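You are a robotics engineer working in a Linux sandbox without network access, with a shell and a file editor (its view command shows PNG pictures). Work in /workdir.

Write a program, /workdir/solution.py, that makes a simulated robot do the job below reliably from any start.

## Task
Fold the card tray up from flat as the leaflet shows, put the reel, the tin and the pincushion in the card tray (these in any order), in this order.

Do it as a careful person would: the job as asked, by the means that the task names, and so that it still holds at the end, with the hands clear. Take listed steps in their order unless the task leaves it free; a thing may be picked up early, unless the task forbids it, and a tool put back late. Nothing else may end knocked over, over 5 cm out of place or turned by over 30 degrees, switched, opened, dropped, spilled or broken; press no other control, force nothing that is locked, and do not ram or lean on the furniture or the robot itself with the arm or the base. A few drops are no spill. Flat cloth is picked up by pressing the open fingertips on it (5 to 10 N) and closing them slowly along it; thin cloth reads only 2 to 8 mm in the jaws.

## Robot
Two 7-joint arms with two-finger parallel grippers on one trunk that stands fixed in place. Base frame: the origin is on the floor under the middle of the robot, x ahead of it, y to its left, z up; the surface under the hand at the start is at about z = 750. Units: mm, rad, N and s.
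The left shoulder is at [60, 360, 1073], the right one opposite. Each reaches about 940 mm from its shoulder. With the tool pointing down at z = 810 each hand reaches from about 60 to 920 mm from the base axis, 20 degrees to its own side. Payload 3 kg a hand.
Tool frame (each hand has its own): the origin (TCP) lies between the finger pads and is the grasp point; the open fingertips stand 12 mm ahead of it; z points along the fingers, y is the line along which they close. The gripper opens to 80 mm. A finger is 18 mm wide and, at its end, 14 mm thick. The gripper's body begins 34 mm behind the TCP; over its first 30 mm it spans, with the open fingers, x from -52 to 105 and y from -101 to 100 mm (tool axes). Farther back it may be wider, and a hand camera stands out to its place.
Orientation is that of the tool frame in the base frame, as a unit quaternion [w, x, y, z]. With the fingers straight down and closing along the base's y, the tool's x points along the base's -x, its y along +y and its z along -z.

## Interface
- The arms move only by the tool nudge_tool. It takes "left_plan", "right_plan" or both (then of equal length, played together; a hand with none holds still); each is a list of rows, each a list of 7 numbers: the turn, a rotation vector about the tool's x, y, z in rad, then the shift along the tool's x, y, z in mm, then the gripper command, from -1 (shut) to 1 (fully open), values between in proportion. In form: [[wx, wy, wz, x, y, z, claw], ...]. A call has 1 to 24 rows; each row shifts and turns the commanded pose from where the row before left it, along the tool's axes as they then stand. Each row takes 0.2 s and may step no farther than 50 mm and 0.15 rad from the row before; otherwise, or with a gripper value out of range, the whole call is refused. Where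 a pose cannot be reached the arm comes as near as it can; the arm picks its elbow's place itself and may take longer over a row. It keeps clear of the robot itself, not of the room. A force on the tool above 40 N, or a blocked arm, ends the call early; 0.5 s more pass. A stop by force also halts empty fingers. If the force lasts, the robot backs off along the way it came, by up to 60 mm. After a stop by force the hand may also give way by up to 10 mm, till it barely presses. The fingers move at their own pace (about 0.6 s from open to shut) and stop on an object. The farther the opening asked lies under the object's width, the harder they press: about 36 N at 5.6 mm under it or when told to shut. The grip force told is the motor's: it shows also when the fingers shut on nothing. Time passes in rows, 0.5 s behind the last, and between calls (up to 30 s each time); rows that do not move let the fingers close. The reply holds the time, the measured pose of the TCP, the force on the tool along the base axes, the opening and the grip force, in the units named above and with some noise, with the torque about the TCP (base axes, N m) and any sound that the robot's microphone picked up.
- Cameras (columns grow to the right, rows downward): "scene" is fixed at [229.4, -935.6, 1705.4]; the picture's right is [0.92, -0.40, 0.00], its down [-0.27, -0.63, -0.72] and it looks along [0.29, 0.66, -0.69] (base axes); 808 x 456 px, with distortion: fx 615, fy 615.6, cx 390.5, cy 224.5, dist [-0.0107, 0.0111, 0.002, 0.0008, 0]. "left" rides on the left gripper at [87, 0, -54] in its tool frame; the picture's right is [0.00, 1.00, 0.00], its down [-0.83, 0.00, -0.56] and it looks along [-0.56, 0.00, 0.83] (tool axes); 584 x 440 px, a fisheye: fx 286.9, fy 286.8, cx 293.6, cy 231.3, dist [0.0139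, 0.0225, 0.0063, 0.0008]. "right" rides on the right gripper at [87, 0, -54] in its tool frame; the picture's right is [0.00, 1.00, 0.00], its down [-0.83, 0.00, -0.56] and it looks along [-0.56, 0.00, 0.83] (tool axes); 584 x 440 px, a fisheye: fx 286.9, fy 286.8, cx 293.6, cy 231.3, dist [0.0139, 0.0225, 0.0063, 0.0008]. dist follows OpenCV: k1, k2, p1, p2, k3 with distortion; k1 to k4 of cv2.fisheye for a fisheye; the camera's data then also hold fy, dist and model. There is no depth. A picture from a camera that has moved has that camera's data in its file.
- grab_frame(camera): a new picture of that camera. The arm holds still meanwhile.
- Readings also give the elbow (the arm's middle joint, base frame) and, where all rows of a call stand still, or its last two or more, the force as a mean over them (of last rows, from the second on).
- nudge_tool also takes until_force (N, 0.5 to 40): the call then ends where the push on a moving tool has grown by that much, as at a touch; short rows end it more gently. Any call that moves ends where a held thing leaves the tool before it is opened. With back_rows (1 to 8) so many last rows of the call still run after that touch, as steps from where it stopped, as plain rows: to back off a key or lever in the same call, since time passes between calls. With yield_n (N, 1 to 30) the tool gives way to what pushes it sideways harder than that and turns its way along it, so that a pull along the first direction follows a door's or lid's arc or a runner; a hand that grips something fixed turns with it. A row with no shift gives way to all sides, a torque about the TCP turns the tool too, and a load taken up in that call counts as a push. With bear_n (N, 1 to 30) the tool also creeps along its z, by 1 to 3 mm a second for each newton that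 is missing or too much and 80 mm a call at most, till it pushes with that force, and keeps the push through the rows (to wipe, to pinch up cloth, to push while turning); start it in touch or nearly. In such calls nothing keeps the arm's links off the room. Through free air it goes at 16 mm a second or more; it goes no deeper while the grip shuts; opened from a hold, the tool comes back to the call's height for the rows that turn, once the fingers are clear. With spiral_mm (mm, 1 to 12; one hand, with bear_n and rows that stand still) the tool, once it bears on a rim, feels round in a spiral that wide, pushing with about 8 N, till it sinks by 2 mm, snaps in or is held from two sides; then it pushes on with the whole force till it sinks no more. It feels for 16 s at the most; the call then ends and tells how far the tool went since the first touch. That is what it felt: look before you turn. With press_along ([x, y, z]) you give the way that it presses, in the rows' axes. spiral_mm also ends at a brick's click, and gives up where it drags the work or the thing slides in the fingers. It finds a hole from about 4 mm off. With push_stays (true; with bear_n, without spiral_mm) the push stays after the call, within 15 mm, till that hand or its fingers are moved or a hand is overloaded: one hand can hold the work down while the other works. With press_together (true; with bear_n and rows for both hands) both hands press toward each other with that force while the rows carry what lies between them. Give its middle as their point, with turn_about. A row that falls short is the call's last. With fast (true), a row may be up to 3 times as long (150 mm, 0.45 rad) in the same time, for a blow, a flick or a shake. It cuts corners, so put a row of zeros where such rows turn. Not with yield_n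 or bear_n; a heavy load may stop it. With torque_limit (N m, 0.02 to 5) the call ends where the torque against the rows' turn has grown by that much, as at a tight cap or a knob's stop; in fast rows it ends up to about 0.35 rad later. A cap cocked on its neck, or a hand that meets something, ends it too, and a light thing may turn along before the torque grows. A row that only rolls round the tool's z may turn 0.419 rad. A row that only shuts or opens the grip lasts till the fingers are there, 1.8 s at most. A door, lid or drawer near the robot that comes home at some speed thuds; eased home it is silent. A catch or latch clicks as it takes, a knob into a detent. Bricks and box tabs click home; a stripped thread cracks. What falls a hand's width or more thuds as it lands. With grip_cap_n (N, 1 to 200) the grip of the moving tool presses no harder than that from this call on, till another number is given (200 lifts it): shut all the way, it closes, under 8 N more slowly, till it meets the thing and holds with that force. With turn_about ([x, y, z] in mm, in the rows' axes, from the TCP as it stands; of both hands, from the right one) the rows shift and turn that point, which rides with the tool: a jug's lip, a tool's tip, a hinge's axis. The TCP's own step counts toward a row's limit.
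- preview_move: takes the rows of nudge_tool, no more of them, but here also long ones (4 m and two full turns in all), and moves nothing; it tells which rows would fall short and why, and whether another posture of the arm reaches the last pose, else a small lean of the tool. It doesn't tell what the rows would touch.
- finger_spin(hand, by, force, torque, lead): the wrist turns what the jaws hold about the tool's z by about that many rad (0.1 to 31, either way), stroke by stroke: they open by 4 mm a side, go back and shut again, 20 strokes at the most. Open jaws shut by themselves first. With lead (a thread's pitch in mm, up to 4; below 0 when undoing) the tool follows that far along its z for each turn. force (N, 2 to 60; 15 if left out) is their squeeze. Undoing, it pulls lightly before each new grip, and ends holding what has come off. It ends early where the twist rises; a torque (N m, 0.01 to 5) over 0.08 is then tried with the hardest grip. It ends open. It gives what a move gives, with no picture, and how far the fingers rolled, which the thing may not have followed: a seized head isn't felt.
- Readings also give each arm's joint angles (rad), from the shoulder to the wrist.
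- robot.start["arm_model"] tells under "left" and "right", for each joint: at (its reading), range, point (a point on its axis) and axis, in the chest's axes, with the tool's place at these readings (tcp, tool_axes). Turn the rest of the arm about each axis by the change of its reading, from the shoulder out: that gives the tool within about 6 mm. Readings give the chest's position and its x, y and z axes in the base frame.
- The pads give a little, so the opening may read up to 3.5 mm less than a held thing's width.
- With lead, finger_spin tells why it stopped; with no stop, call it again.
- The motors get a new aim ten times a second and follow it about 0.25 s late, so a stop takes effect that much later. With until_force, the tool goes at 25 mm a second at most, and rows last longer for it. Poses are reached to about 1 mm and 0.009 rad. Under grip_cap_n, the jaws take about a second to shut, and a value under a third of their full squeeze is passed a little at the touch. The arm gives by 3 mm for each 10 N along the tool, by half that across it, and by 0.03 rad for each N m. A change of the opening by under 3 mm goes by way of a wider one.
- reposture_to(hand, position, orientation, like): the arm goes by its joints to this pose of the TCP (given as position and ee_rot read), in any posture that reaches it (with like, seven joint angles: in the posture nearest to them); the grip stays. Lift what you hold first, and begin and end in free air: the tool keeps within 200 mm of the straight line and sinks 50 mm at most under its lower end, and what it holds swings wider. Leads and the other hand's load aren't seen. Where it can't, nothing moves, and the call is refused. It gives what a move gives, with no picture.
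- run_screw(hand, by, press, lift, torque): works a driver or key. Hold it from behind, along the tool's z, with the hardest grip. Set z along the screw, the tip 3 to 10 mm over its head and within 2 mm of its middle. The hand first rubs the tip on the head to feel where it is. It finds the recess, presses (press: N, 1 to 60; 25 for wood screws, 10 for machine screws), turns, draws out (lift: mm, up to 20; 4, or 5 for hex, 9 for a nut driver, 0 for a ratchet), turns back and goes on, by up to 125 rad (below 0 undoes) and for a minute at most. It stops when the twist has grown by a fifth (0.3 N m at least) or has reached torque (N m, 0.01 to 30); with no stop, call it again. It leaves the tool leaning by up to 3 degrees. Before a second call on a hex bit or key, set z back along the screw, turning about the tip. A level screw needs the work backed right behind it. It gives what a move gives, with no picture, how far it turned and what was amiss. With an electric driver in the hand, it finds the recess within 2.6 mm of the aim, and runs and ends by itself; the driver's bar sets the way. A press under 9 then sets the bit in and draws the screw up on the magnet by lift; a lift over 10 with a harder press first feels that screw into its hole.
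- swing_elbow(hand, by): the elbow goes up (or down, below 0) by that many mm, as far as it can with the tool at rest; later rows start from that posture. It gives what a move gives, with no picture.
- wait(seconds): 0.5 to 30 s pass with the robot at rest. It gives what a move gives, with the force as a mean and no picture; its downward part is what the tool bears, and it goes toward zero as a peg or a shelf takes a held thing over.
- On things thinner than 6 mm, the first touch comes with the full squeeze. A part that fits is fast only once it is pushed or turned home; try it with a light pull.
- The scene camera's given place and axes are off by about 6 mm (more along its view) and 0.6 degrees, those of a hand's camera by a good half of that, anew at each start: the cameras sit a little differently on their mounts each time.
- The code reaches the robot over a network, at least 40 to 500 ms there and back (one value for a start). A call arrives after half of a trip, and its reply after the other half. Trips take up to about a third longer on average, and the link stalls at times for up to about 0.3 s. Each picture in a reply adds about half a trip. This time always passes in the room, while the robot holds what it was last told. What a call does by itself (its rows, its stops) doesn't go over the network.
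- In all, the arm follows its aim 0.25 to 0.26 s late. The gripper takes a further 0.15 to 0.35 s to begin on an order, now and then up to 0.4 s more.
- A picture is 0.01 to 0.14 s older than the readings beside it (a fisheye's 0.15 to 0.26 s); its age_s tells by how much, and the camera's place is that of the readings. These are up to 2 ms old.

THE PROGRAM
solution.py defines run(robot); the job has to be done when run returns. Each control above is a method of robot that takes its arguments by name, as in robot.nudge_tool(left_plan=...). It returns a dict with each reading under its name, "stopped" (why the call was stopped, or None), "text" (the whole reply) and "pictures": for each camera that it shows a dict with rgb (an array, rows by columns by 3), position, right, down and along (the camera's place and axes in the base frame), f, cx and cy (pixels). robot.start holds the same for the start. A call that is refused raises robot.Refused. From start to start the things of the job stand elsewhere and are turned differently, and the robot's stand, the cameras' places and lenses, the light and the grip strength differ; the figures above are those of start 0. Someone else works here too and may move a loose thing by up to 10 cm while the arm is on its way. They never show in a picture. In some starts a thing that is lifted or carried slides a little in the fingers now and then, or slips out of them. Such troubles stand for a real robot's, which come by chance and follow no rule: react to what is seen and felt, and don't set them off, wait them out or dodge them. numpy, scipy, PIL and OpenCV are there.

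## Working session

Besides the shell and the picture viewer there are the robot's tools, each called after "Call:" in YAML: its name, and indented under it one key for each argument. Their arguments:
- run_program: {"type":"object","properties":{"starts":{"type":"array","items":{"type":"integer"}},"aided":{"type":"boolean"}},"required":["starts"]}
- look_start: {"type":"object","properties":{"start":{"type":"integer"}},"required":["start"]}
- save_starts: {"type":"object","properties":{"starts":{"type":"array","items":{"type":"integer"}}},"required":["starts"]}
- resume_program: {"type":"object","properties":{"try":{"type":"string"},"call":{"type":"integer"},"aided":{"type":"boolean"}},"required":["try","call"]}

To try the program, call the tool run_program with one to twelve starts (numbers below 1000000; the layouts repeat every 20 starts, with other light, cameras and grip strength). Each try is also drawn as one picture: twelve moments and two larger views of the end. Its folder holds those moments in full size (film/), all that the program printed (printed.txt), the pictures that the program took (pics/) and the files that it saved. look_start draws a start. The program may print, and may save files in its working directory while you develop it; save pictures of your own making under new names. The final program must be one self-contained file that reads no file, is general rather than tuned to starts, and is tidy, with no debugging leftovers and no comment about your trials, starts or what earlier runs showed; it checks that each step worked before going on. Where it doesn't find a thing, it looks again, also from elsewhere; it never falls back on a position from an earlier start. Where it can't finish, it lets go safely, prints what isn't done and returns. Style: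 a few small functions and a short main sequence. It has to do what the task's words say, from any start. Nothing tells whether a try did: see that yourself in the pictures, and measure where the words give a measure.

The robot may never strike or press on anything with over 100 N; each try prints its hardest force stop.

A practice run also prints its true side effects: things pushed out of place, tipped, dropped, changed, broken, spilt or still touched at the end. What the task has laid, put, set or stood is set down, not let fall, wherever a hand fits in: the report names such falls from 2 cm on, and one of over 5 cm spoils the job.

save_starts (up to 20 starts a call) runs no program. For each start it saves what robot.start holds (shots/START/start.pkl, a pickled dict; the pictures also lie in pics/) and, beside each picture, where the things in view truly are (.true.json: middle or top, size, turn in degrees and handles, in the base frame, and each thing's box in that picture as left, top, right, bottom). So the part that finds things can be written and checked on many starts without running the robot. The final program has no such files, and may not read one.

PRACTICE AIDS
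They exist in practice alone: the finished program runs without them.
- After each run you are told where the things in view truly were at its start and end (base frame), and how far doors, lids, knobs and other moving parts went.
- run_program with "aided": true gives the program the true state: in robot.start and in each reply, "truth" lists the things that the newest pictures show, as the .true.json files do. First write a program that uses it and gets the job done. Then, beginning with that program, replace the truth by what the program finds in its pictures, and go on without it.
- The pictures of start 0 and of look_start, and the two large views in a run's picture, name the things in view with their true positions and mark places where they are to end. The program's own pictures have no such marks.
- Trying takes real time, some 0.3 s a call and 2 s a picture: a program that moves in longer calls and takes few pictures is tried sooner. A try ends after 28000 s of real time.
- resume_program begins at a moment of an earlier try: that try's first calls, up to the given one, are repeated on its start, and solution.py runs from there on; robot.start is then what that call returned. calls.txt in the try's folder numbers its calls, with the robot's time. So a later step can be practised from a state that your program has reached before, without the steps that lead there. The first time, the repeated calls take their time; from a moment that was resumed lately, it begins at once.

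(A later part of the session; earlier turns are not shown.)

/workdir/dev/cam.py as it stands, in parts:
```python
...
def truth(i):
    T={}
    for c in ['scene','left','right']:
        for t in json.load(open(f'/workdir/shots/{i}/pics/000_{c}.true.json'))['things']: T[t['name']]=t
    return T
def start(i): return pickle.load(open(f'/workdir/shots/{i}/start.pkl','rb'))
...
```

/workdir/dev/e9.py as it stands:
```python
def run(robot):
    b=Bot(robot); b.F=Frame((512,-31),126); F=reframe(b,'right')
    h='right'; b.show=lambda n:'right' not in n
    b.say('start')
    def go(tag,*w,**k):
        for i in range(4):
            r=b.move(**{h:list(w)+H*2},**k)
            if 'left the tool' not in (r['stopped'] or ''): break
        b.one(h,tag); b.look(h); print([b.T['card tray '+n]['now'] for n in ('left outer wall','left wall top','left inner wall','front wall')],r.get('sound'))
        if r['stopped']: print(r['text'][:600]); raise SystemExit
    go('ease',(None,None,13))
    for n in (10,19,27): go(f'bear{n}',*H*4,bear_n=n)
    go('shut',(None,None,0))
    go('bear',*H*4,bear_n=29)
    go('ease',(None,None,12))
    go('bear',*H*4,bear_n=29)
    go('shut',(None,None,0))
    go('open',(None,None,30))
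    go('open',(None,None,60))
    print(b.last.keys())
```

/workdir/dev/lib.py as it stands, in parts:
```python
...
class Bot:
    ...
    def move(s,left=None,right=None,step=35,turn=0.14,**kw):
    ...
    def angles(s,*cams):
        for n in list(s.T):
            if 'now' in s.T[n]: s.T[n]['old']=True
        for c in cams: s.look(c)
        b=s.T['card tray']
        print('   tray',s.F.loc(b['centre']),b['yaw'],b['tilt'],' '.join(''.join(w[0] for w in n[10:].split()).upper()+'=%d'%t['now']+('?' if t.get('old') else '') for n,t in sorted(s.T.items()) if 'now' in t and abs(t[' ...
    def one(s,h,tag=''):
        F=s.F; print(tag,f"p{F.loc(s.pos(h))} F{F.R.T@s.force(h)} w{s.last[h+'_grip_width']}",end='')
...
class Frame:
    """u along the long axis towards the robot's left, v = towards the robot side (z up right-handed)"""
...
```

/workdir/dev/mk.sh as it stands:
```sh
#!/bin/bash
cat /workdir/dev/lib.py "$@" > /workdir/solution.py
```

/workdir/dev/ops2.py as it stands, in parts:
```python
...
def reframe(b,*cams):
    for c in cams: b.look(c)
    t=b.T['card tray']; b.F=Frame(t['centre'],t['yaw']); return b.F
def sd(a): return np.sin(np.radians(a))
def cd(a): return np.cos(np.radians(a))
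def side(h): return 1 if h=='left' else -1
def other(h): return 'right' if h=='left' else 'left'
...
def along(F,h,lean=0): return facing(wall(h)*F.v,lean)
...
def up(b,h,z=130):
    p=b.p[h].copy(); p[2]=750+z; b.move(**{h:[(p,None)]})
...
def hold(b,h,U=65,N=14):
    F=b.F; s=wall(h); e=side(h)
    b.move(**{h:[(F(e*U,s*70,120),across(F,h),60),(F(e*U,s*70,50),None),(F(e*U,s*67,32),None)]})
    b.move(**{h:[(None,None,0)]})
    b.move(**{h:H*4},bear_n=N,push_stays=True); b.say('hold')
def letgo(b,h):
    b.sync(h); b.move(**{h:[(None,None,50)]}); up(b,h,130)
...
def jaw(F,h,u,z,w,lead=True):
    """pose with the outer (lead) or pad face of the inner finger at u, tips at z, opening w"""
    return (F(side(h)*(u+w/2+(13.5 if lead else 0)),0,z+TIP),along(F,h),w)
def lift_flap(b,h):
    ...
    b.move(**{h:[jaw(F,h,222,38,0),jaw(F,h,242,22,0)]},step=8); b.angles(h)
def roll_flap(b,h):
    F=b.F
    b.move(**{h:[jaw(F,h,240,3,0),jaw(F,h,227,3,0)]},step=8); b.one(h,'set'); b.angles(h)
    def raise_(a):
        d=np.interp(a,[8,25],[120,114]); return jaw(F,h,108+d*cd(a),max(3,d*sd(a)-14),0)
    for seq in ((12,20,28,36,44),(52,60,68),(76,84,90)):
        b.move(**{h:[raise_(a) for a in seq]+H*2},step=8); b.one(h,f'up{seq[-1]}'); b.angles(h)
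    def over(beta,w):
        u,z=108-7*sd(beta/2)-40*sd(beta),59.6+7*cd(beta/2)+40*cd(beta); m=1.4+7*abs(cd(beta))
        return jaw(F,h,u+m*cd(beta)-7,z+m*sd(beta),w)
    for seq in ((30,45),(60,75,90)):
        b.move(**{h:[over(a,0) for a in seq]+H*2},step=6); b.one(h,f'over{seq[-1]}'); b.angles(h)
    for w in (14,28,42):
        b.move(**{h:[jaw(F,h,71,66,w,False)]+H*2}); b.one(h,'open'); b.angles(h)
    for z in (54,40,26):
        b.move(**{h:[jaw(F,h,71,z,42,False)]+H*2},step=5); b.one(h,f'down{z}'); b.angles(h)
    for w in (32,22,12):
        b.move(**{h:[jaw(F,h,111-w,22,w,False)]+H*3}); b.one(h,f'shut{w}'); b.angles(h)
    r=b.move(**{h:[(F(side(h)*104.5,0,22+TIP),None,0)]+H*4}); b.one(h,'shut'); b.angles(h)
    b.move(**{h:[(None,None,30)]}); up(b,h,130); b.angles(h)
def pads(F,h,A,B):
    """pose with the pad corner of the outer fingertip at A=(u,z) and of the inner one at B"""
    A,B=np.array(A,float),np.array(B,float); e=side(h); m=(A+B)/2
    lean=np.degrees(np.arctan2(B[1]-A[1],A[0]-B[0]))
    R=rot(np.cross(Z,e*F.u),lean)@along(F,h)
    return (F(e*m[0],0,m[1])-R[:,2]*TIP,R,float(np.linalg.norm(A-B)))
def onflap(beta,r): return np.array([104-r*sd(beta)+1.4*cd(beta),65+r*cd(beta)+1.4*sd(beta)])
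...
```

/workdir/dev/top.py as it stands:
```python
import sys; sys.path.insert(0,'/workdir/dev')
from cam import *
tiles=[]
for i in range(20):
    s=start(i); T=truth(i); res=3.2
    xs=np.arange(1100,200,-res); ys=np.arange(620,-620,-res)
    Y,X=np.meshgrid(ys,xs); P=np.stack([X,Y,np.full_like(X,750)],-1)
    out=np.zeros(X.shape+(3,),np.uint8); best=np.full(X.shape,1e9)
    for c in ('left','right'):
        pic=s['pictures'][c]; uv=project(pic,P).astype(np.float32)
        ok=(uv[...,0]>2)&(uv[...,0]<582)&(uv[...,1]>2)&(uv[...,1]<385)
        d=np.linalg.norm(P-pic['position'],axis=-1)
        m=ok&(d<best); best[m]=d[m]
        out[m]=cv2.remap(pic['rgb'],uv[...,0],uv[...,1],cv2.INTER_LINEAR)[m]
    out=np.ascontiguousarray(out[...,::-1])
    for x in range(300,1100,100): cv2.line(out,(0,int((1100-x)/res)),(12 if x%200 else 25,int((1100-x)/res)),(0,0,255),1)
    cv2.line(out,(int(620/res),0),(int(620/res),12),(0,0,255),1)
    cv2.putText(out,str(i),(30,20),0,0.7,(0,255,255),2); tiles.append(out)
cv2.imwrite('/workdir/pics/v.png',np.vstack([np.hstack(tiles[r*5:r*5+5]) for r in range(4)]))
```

```bash
cd /workdir; python3 - <<'E'
s=open('dev/e9.py').read()
s=s[:s.index("    go('ease'")]+"""    go('shut',(F(side(h)*105.5,0,30.5),along(F,h),0),grip_cap_n=8)
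    for n in (10,19,27): go(f'bear{n}',*H*4,bear_n=n)
    go('cap14',*H*3,grip_cap_n=14)
    go('bear',*H*4,bear_n=29)
    go('open',(None,None,30),grip_cap_n=200)
    up(b,h,130); b.angles(h)
"""
open('dev/e9.py','w').write(s)
E
dev/mk.sh dev/ops2.py dev/e9.py
```

```text
(no output)
```

Call:
resume_program:
  try: "036_start0"
  call: 219
  aided: true

```text
start 0: the program ran to its end; ended at 296 s after 17 calls; force stops 0; side effects: kit tray right front ear is still touched; kit tray right back ear is still touched; picture: runs/039_start0/film.png
truly, at the start (base frame, mm): card tray middle [562.0, -28.0, 751.0], turned 78.0 degrees; reel middle [585.0, -404.0, 774.0], turned -109.0 degrees; card tray inside top [558.0, -28.0, 753.0], turned 78.0 degrees; tin middle [502.0, -370.0, 764.0], turned 116.0 degrees; pincushion middle [598.0, 286.0, 767.0], turned 129.0 degrees; card tray left inner wall middle [521.0, -226.0, 751.0], turned to 0.0 degrees (shut 90.0, open 0.0); card tray right wall top middle [597.0, 138.0, 751.0], turned to 0.0 degrees (shut 90.0, open 0.0); card tray right inner wall middle [603.0, 169.0, 751.0], turned to 0.0 degrees (shut 90.0, open 0.0); card tray right outer wall middle [590.0, 106.0, 751.0], turned to 0.0 degrees (shut 90.0, open 0.0); card tray right back ear middle [497.0, 123.0, 751.0], turned to 0.0 degrees (shut 90.0, open 0.0); card tray left wall top middle [528.0, -195.0, 751.0], turned to 0.0 degrees (shut 90.0, open 0.0); card tray left outer wall middle [534.0, -163.0, 751.0], turned to 0.0 degrees (shut 90.0, open 0.0); card tray left front ear middle [627.0, -179.0, 751.0], turned to 0.0 degrees (shut 90.0, open 0.0); card tray right front ear middle [682.0, 84.0, 751.0], turned to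 0.0 degrees (shut 90.0, open 0.0); card tray left back ear middle [443.0, -141.0, 751.0], turned to 0.0 degrees (shut 90.0, open 0.0); card tray back wall middle [468.0, -9.0, 751.0], turned to 0.0 degrees (shut 90.0, open 0.0)
truly, at the end (base frame, mm): card tray middle [516.0, -35.0, 756.0], turned 126.0 degrees; reel middle [585.0, -404.0, 774.0], turned -109.0 degrees; card tray inside top [513.0, -37.0, 757.0], turned 126.0 degrees; tin middle [502.0, -370.0, 764.0], turned 116.0 degrees; pincushion middle [598.0, 286.0, 767.0], turned 129.0 degrees; card tray left inner wall middle [583.0, -126.0, 818.0], turned to 76.4 degrees (shut 90.0, open 0.0); card tray right front ear middle [482.0, 77.0, 780.0], turned to 81.5 degrees (shut 90.0, open 0.0); card tray right back ear middle [421.0, 31.0, 780.0], turned to 83.1 degrees (shut 90.0, open 0.0); card tray left wall top middle [600.0, -149.0, 810.0], turned to 40.4 degrees (shut 90.0, open 0.0); card tray right outer wall middle [435.0, 77.0, 751.0], turned to 2.3 degrees (shut 90.0, open 0.0); card tray left outer wall middle [590.0, -136.0, 784.0], turned to 51.8 degrees (shut 90.0, open 0.0); card tray left back ear middle [548.0, -143.0, 789.0], turned to 85.3 degrees (shut 90.0, open 0.0); card tray left front ear middle [609.0, -98.0, 789.0], turned to 86.2 degrees (shut 90.0, open 0.0); card tray right wall top middle [416.0, 103.0, 752.0], turned to 0.3 degrees (shut 90.0, open 0.0); card tray right inner wall middle [397.0, 128.0, 752.0], turned to 0.2 degrees (shut 90.0, open 0.0); card tray front wall middle [570.0, 6.0, 785.0], turned to 87.4 degrees (shut 90.0, open 0.0)
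truly, parts that move: card tray left inner wall turns from 90 (shut) to 0 (open) degrees: 0 at the start, 0 to 108.7 on the way, 76.4 at the end; card tray right wall top turns from 90 (shut) to 0 (open) degrees: 0 at the start, 0 to 0.3 on the way, 0.3 at the end; card tray right inner wall turns from 90 (shut) to 0 (open) degrees: 0 at the start, 0 to 0.2 on the way, 0.2 at the end; card tray right outer wall turns from 90 (shut) to 0 (open) degrees: 0 at the start, 0 to 2.3 on the way, 2.3 at the end; card tray right back ear turns from 90 (shut) to 0 (open) degrees: 0 at the start, 0 to 84.7 on the way, 83.1 at the end; card tray left wall top turns from 90 (shut) to 0 (open) degrees: 0 at the start, 0 to 72.8 on the way, 40.4 at the end; card tray left outer wall turns from 90 (shut) to 0 (open) degrees: 0 at the start, 0 to 90.1 on the way, 51.8 at the end; card tray left front ear turns from 90 (shut) to 0 (open) degrees: 0 at the start, 0 to 89.7 on the way, 86.2 at the end
start l p[104.3  -1.2  68.8] e[0. 0. 0.] r0.0 F[-0.   2.4  9. ] w49.4 | r p[-105.3   -0.3   30. ] e[0. 0. 0.] r0.0 F[-0.1 -0.8  3.3] w30.2
shut p[-102.9   -0.3   28.2] F[ 4.6  4.5 17.7] w16.7[89.9, 72.2, 100.3, 86.9] None
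bear10 p[-103.7   -0.1   28.6] F[ 2.5 -0.8 10.2] w13.9[89.4, 71.9, 102.4, 86.9] None
bear19 p[-103.7   -0.1   28.6] F[ 3.5  4.4 19.8] w13.5[89.4, 71.9, 102.4, 86.9] None
bear27 p[-103.7   -0.1   28.6] F[ 3.8  8.3 28.6] w13.5[89.4, 71.9, 102.4, 86.9] None
cap14 p[-103.8   -0.1   28.6] F[ 2.7  9.  27.7] w13.2[89.4, 71.8, 102.6, 86.9] None
bear p[-103.8   -0.3   28.6] F[ 4.1  8.9 27.7] w13.2[89.5, 71.7, 102.7, 86.9] None
open p[-105.    -0.3   30.1] F[ 0.2 -0.1  1.5] w30.2[89.0, 61.1, 104.8, 87.1] None
   tray [-3.6  0.1  6. ] 126.0 2 FW=87 LBE=85 LFE=86 LIW=76 LOW=51 LWT=40
```

```bash
cd /workdir; python3 - <<'E'
s=open('dev/e9.py').read()
s=s[:s.index("    go('shut'")]+"""    go('up',(F(side(h)*104.5,0,34),along(F,h),22))
    go('shut',(None,None,0))
    go('cap',*H*3,grip_cap_n=8)
    for n in (10,19,27): go(f'bear{n}',*H*4,bear_n=n)
    go('open',(None,None,30),grip_cap_n=200)
    up(b,h,130); b.angles(h)
"""
open('dev/e9.py','w').write(s)
E
dev/mk.sh dev/ops2.py dev/e9.py
```

```text
(no output)
```

Call:
resume_program:
  try: "036_start0"
  call: 219
  aided: true

```text
start 0: the program ran to its end; ended at 295 s after 17 calls; force stops 0; side effects: kit tray right front ear is still touched; kit tray right back ear is still touched; picture: runs/040_start0/film.png
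truly, at the start (base frame, mm): card tray middle [562.0, -28.0, 751.0], turned 78.0 degrees; reel middle [585.0, -404.0, 774.0], turned -109.0 degrees; card tray inside top [558.0, -28.0, 753.0], turned 78.0 degrees; tin middle [502.0, -370.0, 764.0], turned 116.0 degrees; pincushion middle [598.0, 286.0, 767.0], turned 129.0 degrees; card tray left inner wall middle [521.0, -226.0, 751.0], turned to 0.0 degrees (shut 90.0, open 0.0); card tray right wall top middle [597.0, 138.0, 751.0], turned to 0.0 degrees (shut 90.0, open 0.0); card tray right inner wall middle [603.0, 169.0, 751.0], turned to 0.0 degrees (shut 90.0, open 0.0); card tray right outer wall middle [590.0, 106.0, 751.0], turned to 0.0 degrees (shut 90.0, open 0.0); card tray right back ear middle [497.0, 123.0, 751.0], turned to 0.0 degrees (shut 90.0, open 0.0); card tray left wall top middle [528.0, -195.0, 751.0], turned to 0.0 degrees (shut 90.0, open 0.0); card tray left outer wall middle [534.0, -163.0, 751.0], turned to 0.0 degrees (shut 90.0, open 0.0); card tray left front ear middle [627.0, -179.0, 751.0], turned to 0.0 degrees (shut 90.0, open 0.0); card tray right front ear middle [682.0, 84.0, 751.0], turned to 0.0 degrees (shut 90.0, open 0.0); card tray left back ear middle [443.0, -141.0, 751.0], turned to 0.0 degrees (shut 90.0, open 0.0); card tray back wall middle [468.0, -9.0, 751.0], turned to 0.0 degrees (shut 90.0, open 0.0)
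truly, at the end (base frame, mm): card tray middle [514.0, -32.0, 751.0], turned 126.0 degrees; reel middle [585.0, -404.0, 774.0], turned -109.0 degrees; card tray inside top [511.0, -34.0, 753.0], turned 126.0 degrees; tin middle [502.0, -370.0, 764.0], turned 116.0 degrees; pincushion middle [598.0, 286.0, 767.0], turned 129.0 degrees; card tray right front ear middle [481.0, 78.0, 781.0], turned to 83.9 degrees (shut 90.0, open 0.0); card tray right back ear middle [420.0, 32.0, 781.0], turned to 85.4 degrees (shut 90.0, open 0.0); card tray left wall top middle [576.0, -117.0, 810.0], turned to 79.8 degrees (shut 90.0, open 0.0); card tray right outer wall middle [433.0, 79.0, 752.0], turned to 0.4 degrees (shut 90.0, open 0.0); card tray left inner wall middle [573.0, -114.0, 782.0], turned to 99.4 degrees (shut 90.0, open 0.0); card tray right wall top middle [414.0, 106.0, 752.0], turned to 0.3 degrees (shut 90.0, open 0.0); card tray left outer wall middle [578.0, -120.0, 781.0], turned to 89.6 degrees (shut 90.0, open 0.0); card tray left back ear middle [545.0, -139.0, 781.0], turned to 89.6 degrees (shut 90.0, open 0.0); card tray left front ear middle [607.0, -94.0, 781.0], turned to 89.6 degrees (shut 90.0, open 0.0); card tray right inner wall middle [395.0, 131.0, 752.0], turned to 0.2 degrees (shut 90.0, open 0.0); card tray front wall middle [569.0, 8.0, 781.0], turned to 86.9 degrees (shut 90.0, open 0.0)
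truly, parts that move: card tray left inner wall turns from 90 (shut) to 0 (open) degrees: 0 at the start, 0 to 111.8 on the way, 99.4 at the end; card tray right wall top turns from 90 (shut) to 0 (open) degrees: 0 at the start, 0 to 0.3 on the way, 0.3 at the end; card tray right inner wall turns from 90 (shut) to 0 (open) degrees: 0 at the start, 0 to 0.2 on the way, 0.2 at the end; card tray right outer wall turns from 90 (shut) to 0 (open) degrees: 0 at the start, 0 to 0.4 on the way, 0.4 at the end; card tray right back ear turns from 90 (shut) to 0 (open) degrees: 0 at the start, 0 to 85.4 on the way, 85.4 at the end; card tray left wall top turns from 90 (shut) to 0 (open) degrees: 0 at the start, 0 to 81 on the way, 79.8 at the end; card tray left outer wall turns from 90 (shut) to 0 (open) degrees: 0 at the start, 0 to 90.1 on the way, 89.6 at the end; card tray left front ear turns from 90 (shut) to 0 (open) degrees: 0 at the start, 0 to 89.7 on the way, 89.6 at the end
start l p[104.3  -1.2  68.8] e[0. 0. 0.] r0.0 F[-0.   2.4  9. ] w49.4 | r p[-105.3   -0.3   30. ] e[0. 0. 0.] r0.0 F[-0.1 -0.8  3.3] w30.2
up p[-104.2    0.    29.7] F[ 1.7  1.8 10.5] w22.0[89.3, 64.7, 104.9, 86.9] None
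shut p[-104.5    0.1   29.3] F[ 0.6 -0.3  7.6] w9.0[90.0, 68.2, 111.8, 86.7] None
cap p[-104.5    0.1   29.2] F[-1.  -0.2  9.7] w8.9[90.1, 68.2, 111.8, 86.9] None
bear10 p[-104.5    0.1   29.1] F[-0.6 -0.4  9.3] w8.9[90.1, 68.2, 111.8, 86.9] None
bear19 p[-104.7   -0.1   28.7] F[ 0.3  4.5 18.6] w9.4[90.0, 71.0, 109.1, 86.9] None
  TEXT ['heard: click, click']
bear27 p[-104.8   -0.2   27.8] F[-0.9  3.9 24.6] w9.5[89.6, 81.0, 99.4, 86.9] None
open p[-105.1   -0.9   27.9] F[-1.3  0.1  3.4] w30.5[89.6, 79.8, 99.4, 86.9] None
   tray [0. 0. 1.] 126.0 0 FW=86 LBE=89 LFE=89 LIW=99 LOW=89 LWT=79
```

```bash
cd /workdir; python3 - <<'E'
s=open('dev/ops2.py').read()
a=s.index('def roll_flap'); c=s.index('def pads')
s=s[:a]+s[c:]+'''
def go(b,h,tag,*w,**k):
    for i in range(4):
        r=b.move(**{h:list(w)+H*2},**k)
        if 'left the tool' not in (r['stopped'] or ''): break
    if tag: b.one(h,tag); b.angles(h)
    if r['stopped']: raise SystemExit
    return r
def raise_flap(b,h):
    F=b.F
    go(b,h,'set',jaw(F,h,240,3,0),jaw(F,h,227,3,0),step=8)
    def raise_(a):
        d=np.interp(a,[8,25],[120,114]); return jaw(F,h,108+d*cd(a),max(3,d*sd(a)-14),0)
    go(b,h,'up',*[raise_(a) for a in (12,20,28,36,44,52,60,68,76,84,90)],jaw(F,h,88,104,0),jaw(F,h,73,99,0),step=8)
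    B=onflap(52,32)
    go(b,h,'lean',pads(F,h,(146.5,99),(86.5,99)),pads(F,h,B+np.array([cd(35),-sd(35)])*60,B),step=6)
    go(b,h,'78',pads(F,h,(113,48),onflap(62,33)),pads(F,h,(111,46),onflap(78,33)),step=5)
def tuck(b,h):
    F=b.F
    for A,be in (((110,42),100),((110,38),125),((110,34),150)): go(b,h,'',pads(F,h,A,onflap(be,33)),step=5)
    go(b,h,'deep',(F(side(h)*101,0,40),along(F,h),19),(F(side(h)*101,0,33),None),step=3)
    go(b,h,'',(F(side(h)*104.5,0,33),None,0))
    for k in range(4):
        go(b,h,'shut',*H*2,grip_cap_n=200)
        go(b,h,'',*H*2,grip_cap_n=9); n=0
        for N in (10,19,27): n+=go(b,h,'',*H*3,bear_n=N)['text'].count('click')
        b.one(h,'pressed'); b.angles(h)
        go(b,h,'',*H*3,bear_n=2)
        if n: break
    b.move(**{h:[(None,None,30)]},grip_cap_n=200); up(b,h,130); b.angles(h)
'''
open('dev/ops2.py','w').write(s)
E
cat > dev/e9.py <<'E'
def run(robot):
    b=Bot(robot); b.F=Frame((512,-31),126); F=reframe(b,'right')
    h='left'; b.show=lambda n:'left' not in n
    b.move(left=[(b.p['left']+Z*10,None)]); up(b,h,150)
    hold(b,other(h),80); reframe(b,h)
    lift_flap(b,h); raise_flap(b,h); tuck(b,h); letgo(b,other(h)); b.show=lambda n:True; b.angles('left','right')
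E
dev/mk.sh dev/ops2.py dev/e9.py; tail -2 runs/040_start0/calls.txt
```

```text
235 294.9 s nudge_tool
236 295.1 s grab_frame
```

Call:
resume_program:
  try: "040_start0"
  call: 236
  aided: true

```text
start 0: the program ran to its end; ended at 339 s after 28 calls; force stops 0; side effects: kit tray back is still touched; kit tray right inner is still touched; picture: runs/041_start0/film.png
truly, at the start (base frame, mm): card tray middle [562.0, -28.0, 751.0], turned 78.0 degrees; reel middle [585.0, -404.0, 774.0], turned -109.0 degrees; card tray inside top [558.0, -28.0, 753.0], turned 78.0 degrees; tin middle [502.0, -370.0, 764.0], turned 116.0 degrees; pincushion middle [598.0, 286.0, 767.0], turned 129.0 degrees; card tray left inner wall middle [521.0, -226.0, 751.0], turned to 0.0 degrees (shut 90.0, open 0.0); card tray right wall top middle [597.0, 138.0, 751.0], turned to 0.0 degrees (shut 90.0, open 0.0); card tray right inner wall middle [603.0, 169.0, 751.0], turned to 0.0 degrees (shut 90.0, open 0.0); card tray right outer wall middle [590.0, 106.0, 751.0], turned to 0.0 degrees (shut 90.0, open 0.0); card tray right back ear middle [497.0, 123.0, 751.0], turned to 0.0 degrees (shut 90.0, open 0.0); card tray left wall top middle [528.0, -195.0, 751.0], turned to 0.0 degrees (shut 90.0, open 0.0); card tray left outer wall middle [534.0, -163.0, 751.0], turned to 0.0 degrees (shut 90.0, open 0.0); card tray left front ear middle [627.0, -179.0, 751.0], turned to 0.0 degrees (shut 90.0, open 0.0); card tray right front ear middle [682.0, 84.0, 751.0], turned to 0.0 degrees (shut 90.0, open 0.0); card tray left back ear middle [443.0, -141.0, 751.0], turned to 0.0 degrees (shut 90.0, open 0.0); card tray back wall middle [468.0, -9.0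, 751.0], turned to 0.0 degrees (shut 90.0, open 0.0)
truly, at the end (base frame, mm): card tray middle [514.0, -33.0, 751.0], turned 126.0 degrees; reel middle [585.0, -404.0, 774.0], turned -109.0 degrees; tin middle [502.0, -370.0, 764.0], turned 116.0 degrees; pincushion middle [598.0, 286.0, 767.0], turned 129.0 degrees; card tray right wall top middle [450.0, 53.0, 813.0], turned to 22.5 degrees (shut 90.0, open 0.0); card tray right inner wall middle [466.0, 32.0, 830.0], turned to 36.9 degrees (shut 90.0, open 0.0); card tray right outer wall middle [450.0, 54.0, 781.0], turned to 90.4 degrees (shut 90.0, open 0.0); card tray right front ear middle [482.0, 74.0, 781.0], turned to 90.0 degrees (shut 90.0, open 0.0); card tray right back ear middle [422.0, 30.0, 779.0], turned to 90.0 degrees (shut 90.0, open 0.0); card tray left inner wall middle [574.0, -114.0, 782.0], turned to 99.5 degrees (shut 90.0, open 0.0); card tray left outer wall middle [578.0, -120.0, 781.0], turned to 89.6 degrees (shut 90.0, open 0.0); card tray left wall top middle [576.0, -117.0, 810.0], turned to 79.7 degrees (shut 90.0, open 0.0); card tray back wall middle [460.0, -72.0, 781.0], turned to 89.8 degrees (shut 90.0, open 0.0); card tray left front ear middle [607.0, -95.0, 781.0], turned to 89.6 degrees (shut 90.0, open 0.0); card tray front wall middle [568.0, 8.0, 781.0], turned to 86.9 degrees (shut 90.0, open 0.0); leaflet middle [916.0, -178.0, 883.0], turned -94.0 degrees
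truly, parts that move: card tray left inner wall turns from 90 (shut) to 0 (open) degrees: 0 at the start, 0 to 111.8 on the way, 99.5 at the end; card tray right wall top turns from 90 (shut) to 0 (open) degrees: 0 at the start, 0 to 23.1 on the way, 22.5 at the end; card tray right inner wall turns from 90 (shut) to 0 (open) degrees: 0 at the start, 0 to 40.5 on the way, 36.9 at the end; card tray right outer wall turns from 90 (shut) to 0 (open) degrees: 0 at the start, -0.1 to 90.4 on the way, 90.4 at the end; card tray right back ear turns from 90 (shut) to 0 (open) degrees: 0 at the start, 0 to 90 on the way, 90 at the end; card tray left wall top turns from 90 (shut) to 0 (open) degrees: 0 at the start, 0 to 81 on the way, 79.7 at the end; card tray left outer wall turns from 90 (shut) to 0 (open) degrees: 0 at the start, 0 to 90.1 on the way, 89.6 at the end; card tray left front ear turns from 90 (shut) to 0 (open) degrees: 0 at the start, 0 to 89.7 on the way, 89.6 at the end
hold l p[106.8  -2.6 148.2] e[0.7 0.8 0.4] r0.2 F[-0.3 -0.1  0.4] w49.9 | r p[-79.   67.7  30.1] e[-0.6 -0.9  4.4] r0.4 F[ 0.4  4.3 14.8] w2.7
12.5
edge p[242.4   2.2  12.4] F[ 6.9 -1.8  1.2] w0.0   tray [ 0.2 -1.4  2. ] 126.0 0 BW=90 FW=86 RBE=84 RFE=82
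lift p[236.3   1.7  33.7] F[ 9.  -1.6  1.9] w0.0   tray [-1.2 -1.6  2. ] 126.0 0 BW=90 FW=86 RBE=84 RFE=82 RIW=8 ROW=2 RWT=8
lift p[225.8   2.1  50.7] F[ 7.5 -2.4  2.9] w0.0   tray [-2. -1.  1.] 126.0 0 BW=90 FW=86 RBE=84 RFE=82 RIW=19 RWT=21
lift p[209.6   2.2  63.4] F[ 4.3 -1.7  2.8] w0.0   tray [-2. -1.  1.] 126.0 0 BW=90 FW=86 RBE=84 RFE=82 RIW=40 RWT=23
   tray [-0.6 -0.8  2. ] 126.0 0 BW=90 FW=86 RBE=84 RFE=82 RIW=17 RWT=8
set p[241.2   0.2  14.2] F[ 4.4 -0.5  2. ] w0.0   tray [-0.6 -0.8  2. ] 126.0 0 BW=89 FW=86 RBE=84 RFE=82 RIW=18 RWT=8
up p[ 86.5  -0.5 110.1] F[ 0.4 -0.9  0.3] w0.0   tray [-1.2 -1.6  2. ] 126.0 0 BW=89 FW=86? RBE=90 RFE=90 RIW=28 ROW=90 RWT=17
lean p[111.    0.   77.6] F[-0.1 -0.9  2.1] w59.9   tray [-0.6 -0.8  1. ] 126.0 0 BW=89 FW=86? RBE=90 RFE=90 RIW=34 ROW=90 RWT=21
  TEXT ['left hand out of reach, approached as far as the arm can: row 2 (row 2: joint 6 at its end (1 is at the shoulder); short by 5.0 mm and 0.052 rad)']
SHORT l p[107.4  -0.9  76. ] e[ 8.8 -0.9  6.3] r2.5 F[1.2 0.4 3.2] w50.9 | r p[-79.9  64.7  28.5] e[-0.  -0.4  0.1] r0.4 F[ 0.5  1.6 12.4] w2.7
```

```bash
cd /workdir; python3 - <<'E'
import sys; sys.path.insert(0,'dev')
from cam import *
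s=start(0); import pprint
m=s['arm_model']
print(m.keys() if isinstance(m,dict) else type(m))
for h in ('left','right'): pprint.pprint(m[h],width=200,compact=True)
print([k for k in s])
E
ls runs/041_start0/film | tail -1; cp runs/041_start0/film/$(ls runs/041_start0/film | tail -1) pics/v.png
```

```text
dict_keys(['left', 'right'])
{'at': [0.29199, -0.01641, 0.10751, 2.16019, 0.00192, 0.99763, 0.39828],
 'axis': [[0.0, 0.0, -1.0], [0.2879, 0.9577, 0.0], [0.0156, -0.0047, -0.9999], [0.3889, 0.9213, 0.0017], [-0.7744, 0.3259, 0.5422], [0.3879, 0.9217, 0.0001], [-0.0001, 0.0, 1.0]],
 'point': [[60.0, 360.0, 0.0], [60.0, 360.0, 0.0], [55.1, 361.5, 316.0], [131.1, 329.4, 317.3], [469.6, 186.7, 178.4], [469.6, 186.7, 178.4], [550.7, 152.6, 71.4]],
 'range': [[-2.86234, 2.86234], [-1.72788, 1.72788], [-2.86234, 2.86234], [0.10472, 3.03687], [-2.86234, 2.86234], [-0.57596, 3.12414], [-3.64774, 2.07694]],
 'slides': [False, False, False, False, False, False, False],
 'tcp': [550.7, 152.6, -28.6],
 'tool_axes': [[-1.0, 0.0001, -0.0001], [0.0001, 1.0, 0.0], [0.0001, 0.0, -1.0]]}
{'at': [0.03142, -0.15882, 0.0089, 2.40663, 0.00175, 0.89396, 0.0391],
 'axis': [[0.0, 0.0, 1.0], [-0.0314, 0.9995, 0.0], [-0.1581, -0.005, 0.9874], [-0.0401, 0.9992, -0.0014], [0.7788, 0.0304, -0.6265], [-0.039, 0.9992, 0.0], [-0.0002, 0.0, -1.0]],
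 'point': [[60.0, -360.0, 0.0], [60.0, -360.0, 0.0], [10.0, -361.6, 312.0], [91.4, -358.3, 325.1], [442.2, -344.4, 148.8], [442.2, -344.4, 148.8], [530.1, -341.0, 41.8]],
 'range': [[-2.86234, 2.86234], [-1.72788, 1.72788], [-2.86234, 2.86234], [0.10472, 3.03687], [-2.86234, 2.86234], [-0.57596, 3.12414], [-3.64774, 2.07694]],
 'slides': [False, False, False, False, False, False, False],
 'tcp': [530.0, -341.0, -58.2],
 'tool_axes': [[-1.0, 0.0, 0.0002], [0.0, 1.0, 0.0], [-0.0002, 0.0, -1.0]]}
['stopped', 'text', 'clock', 'left_position', 'left_ee_rot', 'left_contact_force', 'left_torque', 'left_grip_width', 'left_finger_force', 'left_joint angles', 'left_elbow', 'right_position', 'right_ee_rot', 'right_contact_force', 'right_torque', 'right_grip_width', 'right_finger_force', 'right_joint angles', 'right_elbow', 'chest position', 'chest axes', 'pictures', 'arm_model']
11_339s.png
```

View /workdir/pics/v.png

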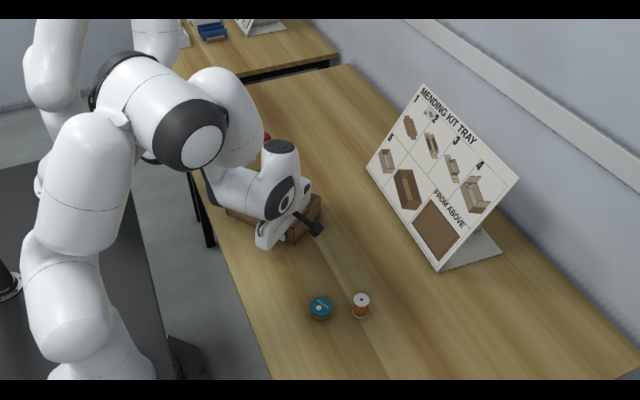

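```bash
cd /workdir; python3 - <<'E'
s=open('dev/ops2.py').read()
s=s.replace("np.array([cd(35),-sd(35)])*60","np.array([cd(29),-sd(29)])*60")
s=s.replace("pads(F,h,(113,48),onflap(62,33)),pads(F,h,(111,46),onflap(78,33))","pads(F,h,(116,53),onflap(70,36)),pads(F,h,(111,49),onflap(82,35))")
s=s.replace("(((110,42),100)","(((110,44),100)")
open('dev/ops2.py','w').write(s)
E
cat > dev/e9.py <<'E'
def run(robot):
    b=Bot(robot); b.F=Frame((512,-31),126); F=reframe(b,'left')
    h='left'; b.show=lambda n:'left' not in n
    B=onflap(52,32)
    go(b,h,'lean',pads(F,h,(146.5,99),(86.5,99)),pads(F,h,B+np.array([cd(29),-sd(29)])*60,B),step=6)
    go(b,h,'78',pads(F,h,(116,53),onflap(70,36)),pads(F,h,(111,49),onflap(82,35)),step=5); print(b.last['left_joint angles'])
    tuck(b,h); letgo(b,other(h)); b.show=lambda n:True; b.angles('left','right')
E
dev/mk.sh dev/ops2.py dev/e9.py; tail -7 runs/041_start0/calls.txt
```

```text
258 326.2 s grab_frame
259 331.7 s nudge_tool
260 333.8 s nudge_tool
261 333.9 s grab_frame
262 337.2 s nudge_tool
263 337.4 s grab_frame
264 339.0 s nudge_tool
```

Call:
resume_program:
  try: "041_start0"
  call: 261
  aided: true

```text
start 0: the program ran to its end; ended at 377 s after 34 calls; force stops 0; side effects: none; picture: runs/042_start0/film.png
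truly, at the start (base frame, mm): card tray middle [562.0, -28.0, 751.0], turned 78.0 degrees; reel middle [585.0, -404.0, 774.0], turned -109.0 degrees; card tray inside top [558.0, -28.0, 753.0], turned 78.0 degrees; tin middle [502.0, -370.0, 764.0], turned 116.0 degrees; pincushion middle [598.0, 286.0, 767.0], turned 129.0 degrees; card tray left inner wall middle [521.0, -226.0, 751.0], turned to 0.0 degrees (shut 90.0, open 0.0); card tray right wall top middle [597.0, 138.0, 751.0], turned to 0.0 degrees (shut 90.0, open 0.0); card tray right inner wall middle [603.0, 169.0, 751.0], turned to 0.0 degrees (shut 90.0, open 0.0); card tray right outer wall middle [590.0, 106.0, 751.0], turned to 0.0 degrees (shut 90.0, open 0.0); card tray right back ear middle [497.0, 123.0, 751.0], turned to 0.0 degrees (shut 90.0, open 0.0); card tray left wall top middle [528.0, -195.0, 751.0], turned to 0.0 degrees (shut 90.0, open 0.0); card tray left outer wall middle [534.0, -163.0, 751.0], turned to 0.0 degrees (shut 90.0, open 0.0); card tray left front ear middle [627.0, -179.0, 751.0], turned to 0.0 degrees (shut 90.0, open 0.0); card tray right front ear middle [682.0, 84.0, 751.0], turned to 0.0 degrees (shut 90.0, open 0.0); card tray left back ear middle [443.0, -141.0, 751.0], turned to 0.0 degrees (shut 90.0, open 0.0); card tray back wall middle [468.0, -9.0, 751.0], turned to 0.0 degrees (shut 90.0, open 0.0)
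truly, at the end (base frame, mm): card tray middle [514.0, -33.0, 751.0], turned 126.0 degrees; reel middle [585.0, -404.0, 774.0], turned -109.0 degrees; card tray inside top [511.0, -35.0, 753.0], turned 126.0 degrees; tin middle [502.0, -370.0, 764.0], turned 116.0 degrees; pincushion middle [598.0, 286.0, 767.0], turned 129.0 degrees; card tray right wall top middle [452.0, 52.0, 810.0], turned to 86.7 degrees (shut 90.0, open 0.0); card tray left wall top middle [576.0, -118.0, 810.0], turned to 79.5 degrees (shut 90.0, open 0.0); card tray right inner wall middle [454.0, 49.0, 781.0], turned to 92.6 degrees (shut 90.0, open 0.0); card tray right outer wall middle [450.0, 55.0, 781.0], turned to 89.5 degrees (shut 90.0, open 0.0); card tray right front ear middle [483.0, 75.0, 781.0], turned to 89.5 degrees (shut 90.0, open 0.0); card tray right back ear middle [422.0, 30.0, 779.0], turned to 89.6 degrees (shut 90.0, open 0.0); card tray left inner wall middle [574.0, -115.0, 782.0], turned to 99.7 degrees (shut 90.0, open 0.0); card tray left outer wall middle [578.0, -120.0, 781.0], turned to 89.6 degrees (shut 90.0, open 0.0); card tray back wall middle [460.0, -72.0, 781.0], turned to 89.9 degrees (shut 90.0, open 0.0); card tray left front ear middle [607.0, -95.0, 781.0], turned to 89.6 degrees (shut 90.0, open 0.0); card tray front wall middle [569.0, 7.0, 781.0], turned to 86.8 degrees (shut 90.0, open 0.0)
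truly, parts that move: card tray left inner wall turns from 90 (shut) to 0 (open) degrees: 0 at the start, 0 to 99.7 on the way, 99.7 at the end; card tray right wall top turns from 90 (shut) to 0 (open) degrees: 0 at the start, 0 to 99.2 on the way, 86.7 at the end; card tray right inner wall turns from 90 (shut) to 0 (open) degrees: 0 at the start, 0 to 110 on the way, 92.6 at the end; card tray right outer wall turns from 90 (shut) to 0 (open) degrees: 0 at the start, -0.1 to 90.4 on the way, 89.5 at the end; card tray right back ear turns from 90 (shut) to 0 (open) degrees: 0 at the start, 0 to 90 on the way, 89.6 at the end; card tray left wall top turns from 90 (shut) to 0 (open) degrees: 0 at the start, 0 to 79.8 on the way, 79.5 at the end; card tray left outer wall turns from 90 (shut) to 0 (open) degrees: 0 at the start, 0 to 89.6 on the way, 89.6 at the end; card tray left front ear turns from 90 (shut) to 0 (open) degrees: 0 at the start, 0 to 89.6 on the way, 89.6 at the end
lean p[112.    0.8  81.6] F[ 0.4 -0.9  1.9] w59.9   tray [0.6 0.8 1. ] 126.0 0 BW=89 RBE=89 RFE=89 RIW=36 ROW=90 RWT=21
78 p[96.8  1.5 71.1] F[-0.4 -1.2  2.2] w47.2   tray [0. 0. 1.] 126.0 0 BW=89 RBE=90 RFE=90 RIW=40 ROW=90 RWT=40
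[0.075, 0.463, 0.595, 2.595, 0.257, -0.321, -2.213]
deep p[99.5  1.4 40.4] F[ 2.9  0.9 17.1] w21.1   tray [0.6 0.8 1. ] 126.0 0 BW=89 FW=86 RBE=89 RFE=89 RIW=59 ROW=90 RWT=99
shut p[101.1   1.1  40.2] F[ 0.4  3.3 15.7] w19.5   tray [0.6 0.8 1. ] 126.0 0 BW=89 FW=86 RBE=89 RFE=89 RIW=65 ROW=89 RWT=95
pressed p[99.8 -0.2 32.7] F[-2.2  0.9 20.1] w22.6   tray [0.6 0.8 1. ] 126.0 0 BW=89 FW=86 RBE=89 RFE=89 RIW=65 ROW=89 RWT=96
shut p[105.3  -0.6  33.2] F[4.3 0.8 6.9] w9.0   tray [0. 0. 1.] 126.0 0 BW=89 FW=86 RBE=89 RFE=89 RIW=109 ROW=90 RWT=70
  TEXT ['heard: click, click']
pressed p[104.8  -0.9  27. ] F[12.7  0.6 26.7] w9.3   tray [0. 0. 1.] 126.0 0 BW=89 FW=86 RBE=90 RFE=90 RIW=94 ROW=90 RWT=86
   tray [0. 0. 2.] 126.0 0 BW=89 FW=86? RBE=89 RFE=89 RIW=92 ROW=89 RWT=86
   tray [0. 0. 1.] 126.0 0 BW=89 FW=86 LBE=89 LFE=89 LIW=99 LOW=89 LWT=79 RBE=89 RFE=89 RIW=92 ROW=89 RWT=86
```

```bash
cd /workdir; python3 -c "
import cv2,glob,numpy as np
f=sorted(glob.glob('runs/042_start0/pics/*.png'))[-2:]
cv2.imwrite('pics/v.png',np.hstack([cv2.imread(x) for x in f]))"; tail -1 runs/042_start0/calls.txt; cp dev/ops2.py dev/ops2_ok.py
```

```text
295 376.5 s grab_frame
```

View /workdir/pics/v.png

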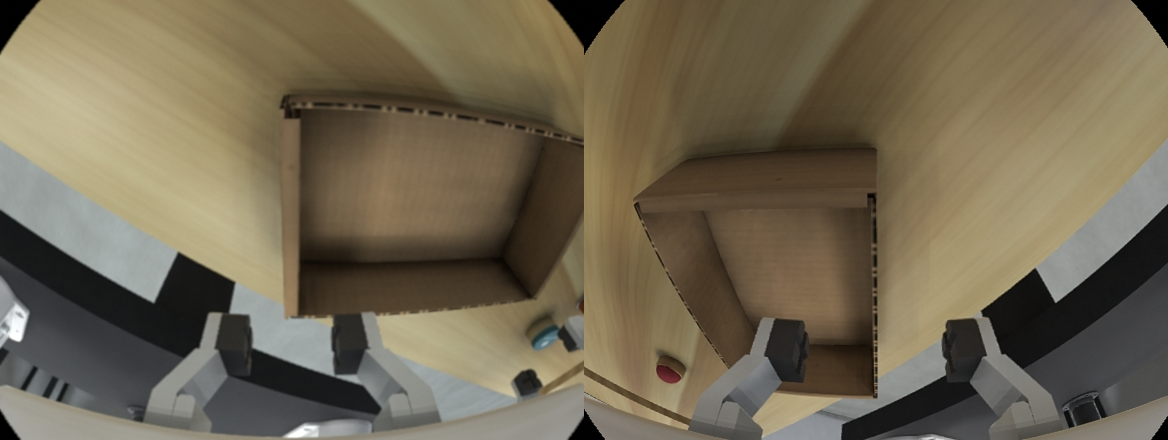

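```bash
cd /workdir; python3 - <<'E'
import sys; sys.path.insert(0,'dev')
from cam import *
for i in range(20):
    T=truth(i); s=start(i)
    f=lambda n: ('%s(%d,%d,%d)'%(n[:4],*T[n]['centre'][:2],T[n]['yaw'])) if n in T else n[:4]+'-'
    print(i,*[f(n) for n in ('card tray','reel','tin','pincushion','leaflet')],'z',T['card tray']['foot_top_z'] if 'card tray' in T else '', [int(x) for x in s['left_position']],[int(x) for x in s['right_position']], [n for n in T if not n.startswith('card') and n not in('reel','tin','pincushion','leaflet')])
for i in range(20):
    T=truth(i)
    if 'leaflet' in T: print(T['leaflet']); break
T=truth(0); print(T['reel'],T['tin'],T['pincushion'])
E
python3 dev/top.py
```

```text
0 card(562,-28,78) reel(585,-404,-109) tin(502,-370,116) pinc(598,286,129) leaf- z [750.0, 753.0] [550, 152, 1044] [530, -341, 1014] []
1 card(509,111,-93) reel(375,-224,104) tin(366,-105,49) pinc(448,476,-147) leaf- z [750.0, 753.0] [458, 341, 1019] [405, -61, 1081] []
2 card(552,45,119) reel(758,-112,-118) tin(570,-260,20) pinc(667,288,-130) leaf- z [750.0, 753.0] [524, 283, 1012] [603, -307, 1053] []
3 card(687,-63,-82) reel(704,-436,13) tin(818,-465,81) pinc(811,167,-2) leaf- z [750.0, 753.0] [656, 185, 1056] [302, -703, 1075] []
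4 card(566,66,-110) reel(490,-282,-94) tin(575,-265,119) pinc(663,372,-89) leaf- z [750.0, 753.0] [584, 302, 1000] [480, -220, 1046] []
5 card(618,15,72) reel(593,-273,-17) tin(689,-255,-6) pinc(469,142,-175) leaf- z [750.0, 753.0] [502, 143, 992] [478, -278, 1045] []
6 card(565,-183,83) reel(411,-426,41) tin(771,-293,165) pinc(507,211,-177) leaf(869,-8,-96) z [750.0, 753.0] [608, 110, 1013] [472, -414, 1042] []
7 card(617,1,-73) reel(569,-274,73) tin(674,-262,-61) pinc(740,398,-103) leaf- z [750.0, 753.0] [519, 222, 1063] [601, -226, 1006] []
8 card(538,32,98) reel(718,-235,-169) tin(520,-336,74) pinc(670,355,-161) leaf- z [750.0, 753.0] [616, 278, 1026] [543, -270, 990] []
9 card(656,-37,-145) reel(653,-291,-69) tin(573,-301,-111) pinc(568,366,149) leaf- z [750.0, 753.0] [616, 209, 1039] [479, -269, 1058] []
10 card(562,-11,-52) reel(412,-232,-152) tin(565,-296,-102) pinc(563,459,78) leaf- z [750.0, 753.0] [652, 224, 1016] [528, -202, 1028] []
11 card(534,67,74) reel(564,-291,-118) tin(657,-258,-45) pinc(566,355,33) leaf- z [750.0, 753.0] [533, 204, 1078] [591, -316, 1081] []
12 card(468,-33,-118) reel(388,-329,157) tin(591,-314,-74) pinc(503,308,132) leaf(755,85,-90) z [750.0, 753.0] [563, 106, 1035] [574, -287, 1063] []
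13 card(444,48,64) reel(675,-218,3) tin(483,-351,-84) pinc(602,391,97) leaf(771,93,-91) z [750.0, 753.0] [588, 311, 1005] [473, -197, 1022] []
14 card(574,-32,134) reel(596,-257,-111) tin(501,-312,-100) pinc(547,384,36) leaf- z [750.0, 753.0] [528, 203, 1068] [444, -275, 1037] []
15 card(634,183,132) reel(585,-284,46) tin(647,-110,-26) pinc(734,381,94) leaf- z [750.0, 753.0] [602, 286, 1035] [579, -131, 1043] []
16 card(733,-23,97) reel(639,-372,175) tin(745,-346,-84) pinc(851,274,144) leaf- z [750.0, 753.0] [536, 211, 1034] [558, -343, 1041] []
17 card(645,57,-120) reel(532,-352,-112) tin(587,-228,-112) pinc(585,376,46) leaf- z [750.0, 753.0] [555, 195, 1031] [532, -182, 1047] []
18 card(458,69,97) reel(659,-118,62) tin(454,-230,-101) pinc(715,408,-34) leaf(900,-22,-109) z [750.0, 753.0] [550, 302, 1020] [656, -218, 1028] []
19 card(469,57,-71) reel(433,-280,157) tin(354,-244,-71) pinc(462,339,63) leaf(748,42,-92) z [750.0, 753.0] [534, 195, 988] [570, -283, 990] []
{'name': 'leaflet', 'centre': [869.0, -8.0, 883.0], 'size': [420.0, 193.0, 265.0], 'yaw': -96.0, 'tilt': 0, 'foot_top_z': [750.0, 1015.0], 'box': [371, 273, 583, 420]}
{'name': 'reel', 'centre': [585.0, -404.0, 774.0], 'size': [34.0, 34.0, 48.0], 'yaw': -109.0, 'tilt': 0, 'foot_top_z': [750.0, 798.0], 'box': [217, 166, 255, 213]} {'name': 'tin', 'centre': [502.0, -370.0, 764.0], 'size': [50.0, 50.0, 28.0], 'yaw': 116.0, 'tilt': 0, 'foot_top_z': [750.0, 778.0], 'box': [236, 88, 288, 140]} {'name': 'pincushion', 'centre': [598.0, 286.0, 767.0], 'size': [48.0, 48.0, 34.0], 'yaw': 129.0, 'tilt': 0, 'foot_top_z': [750.0, 784.0], 'box': [606, 191, 632, 219]}
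```

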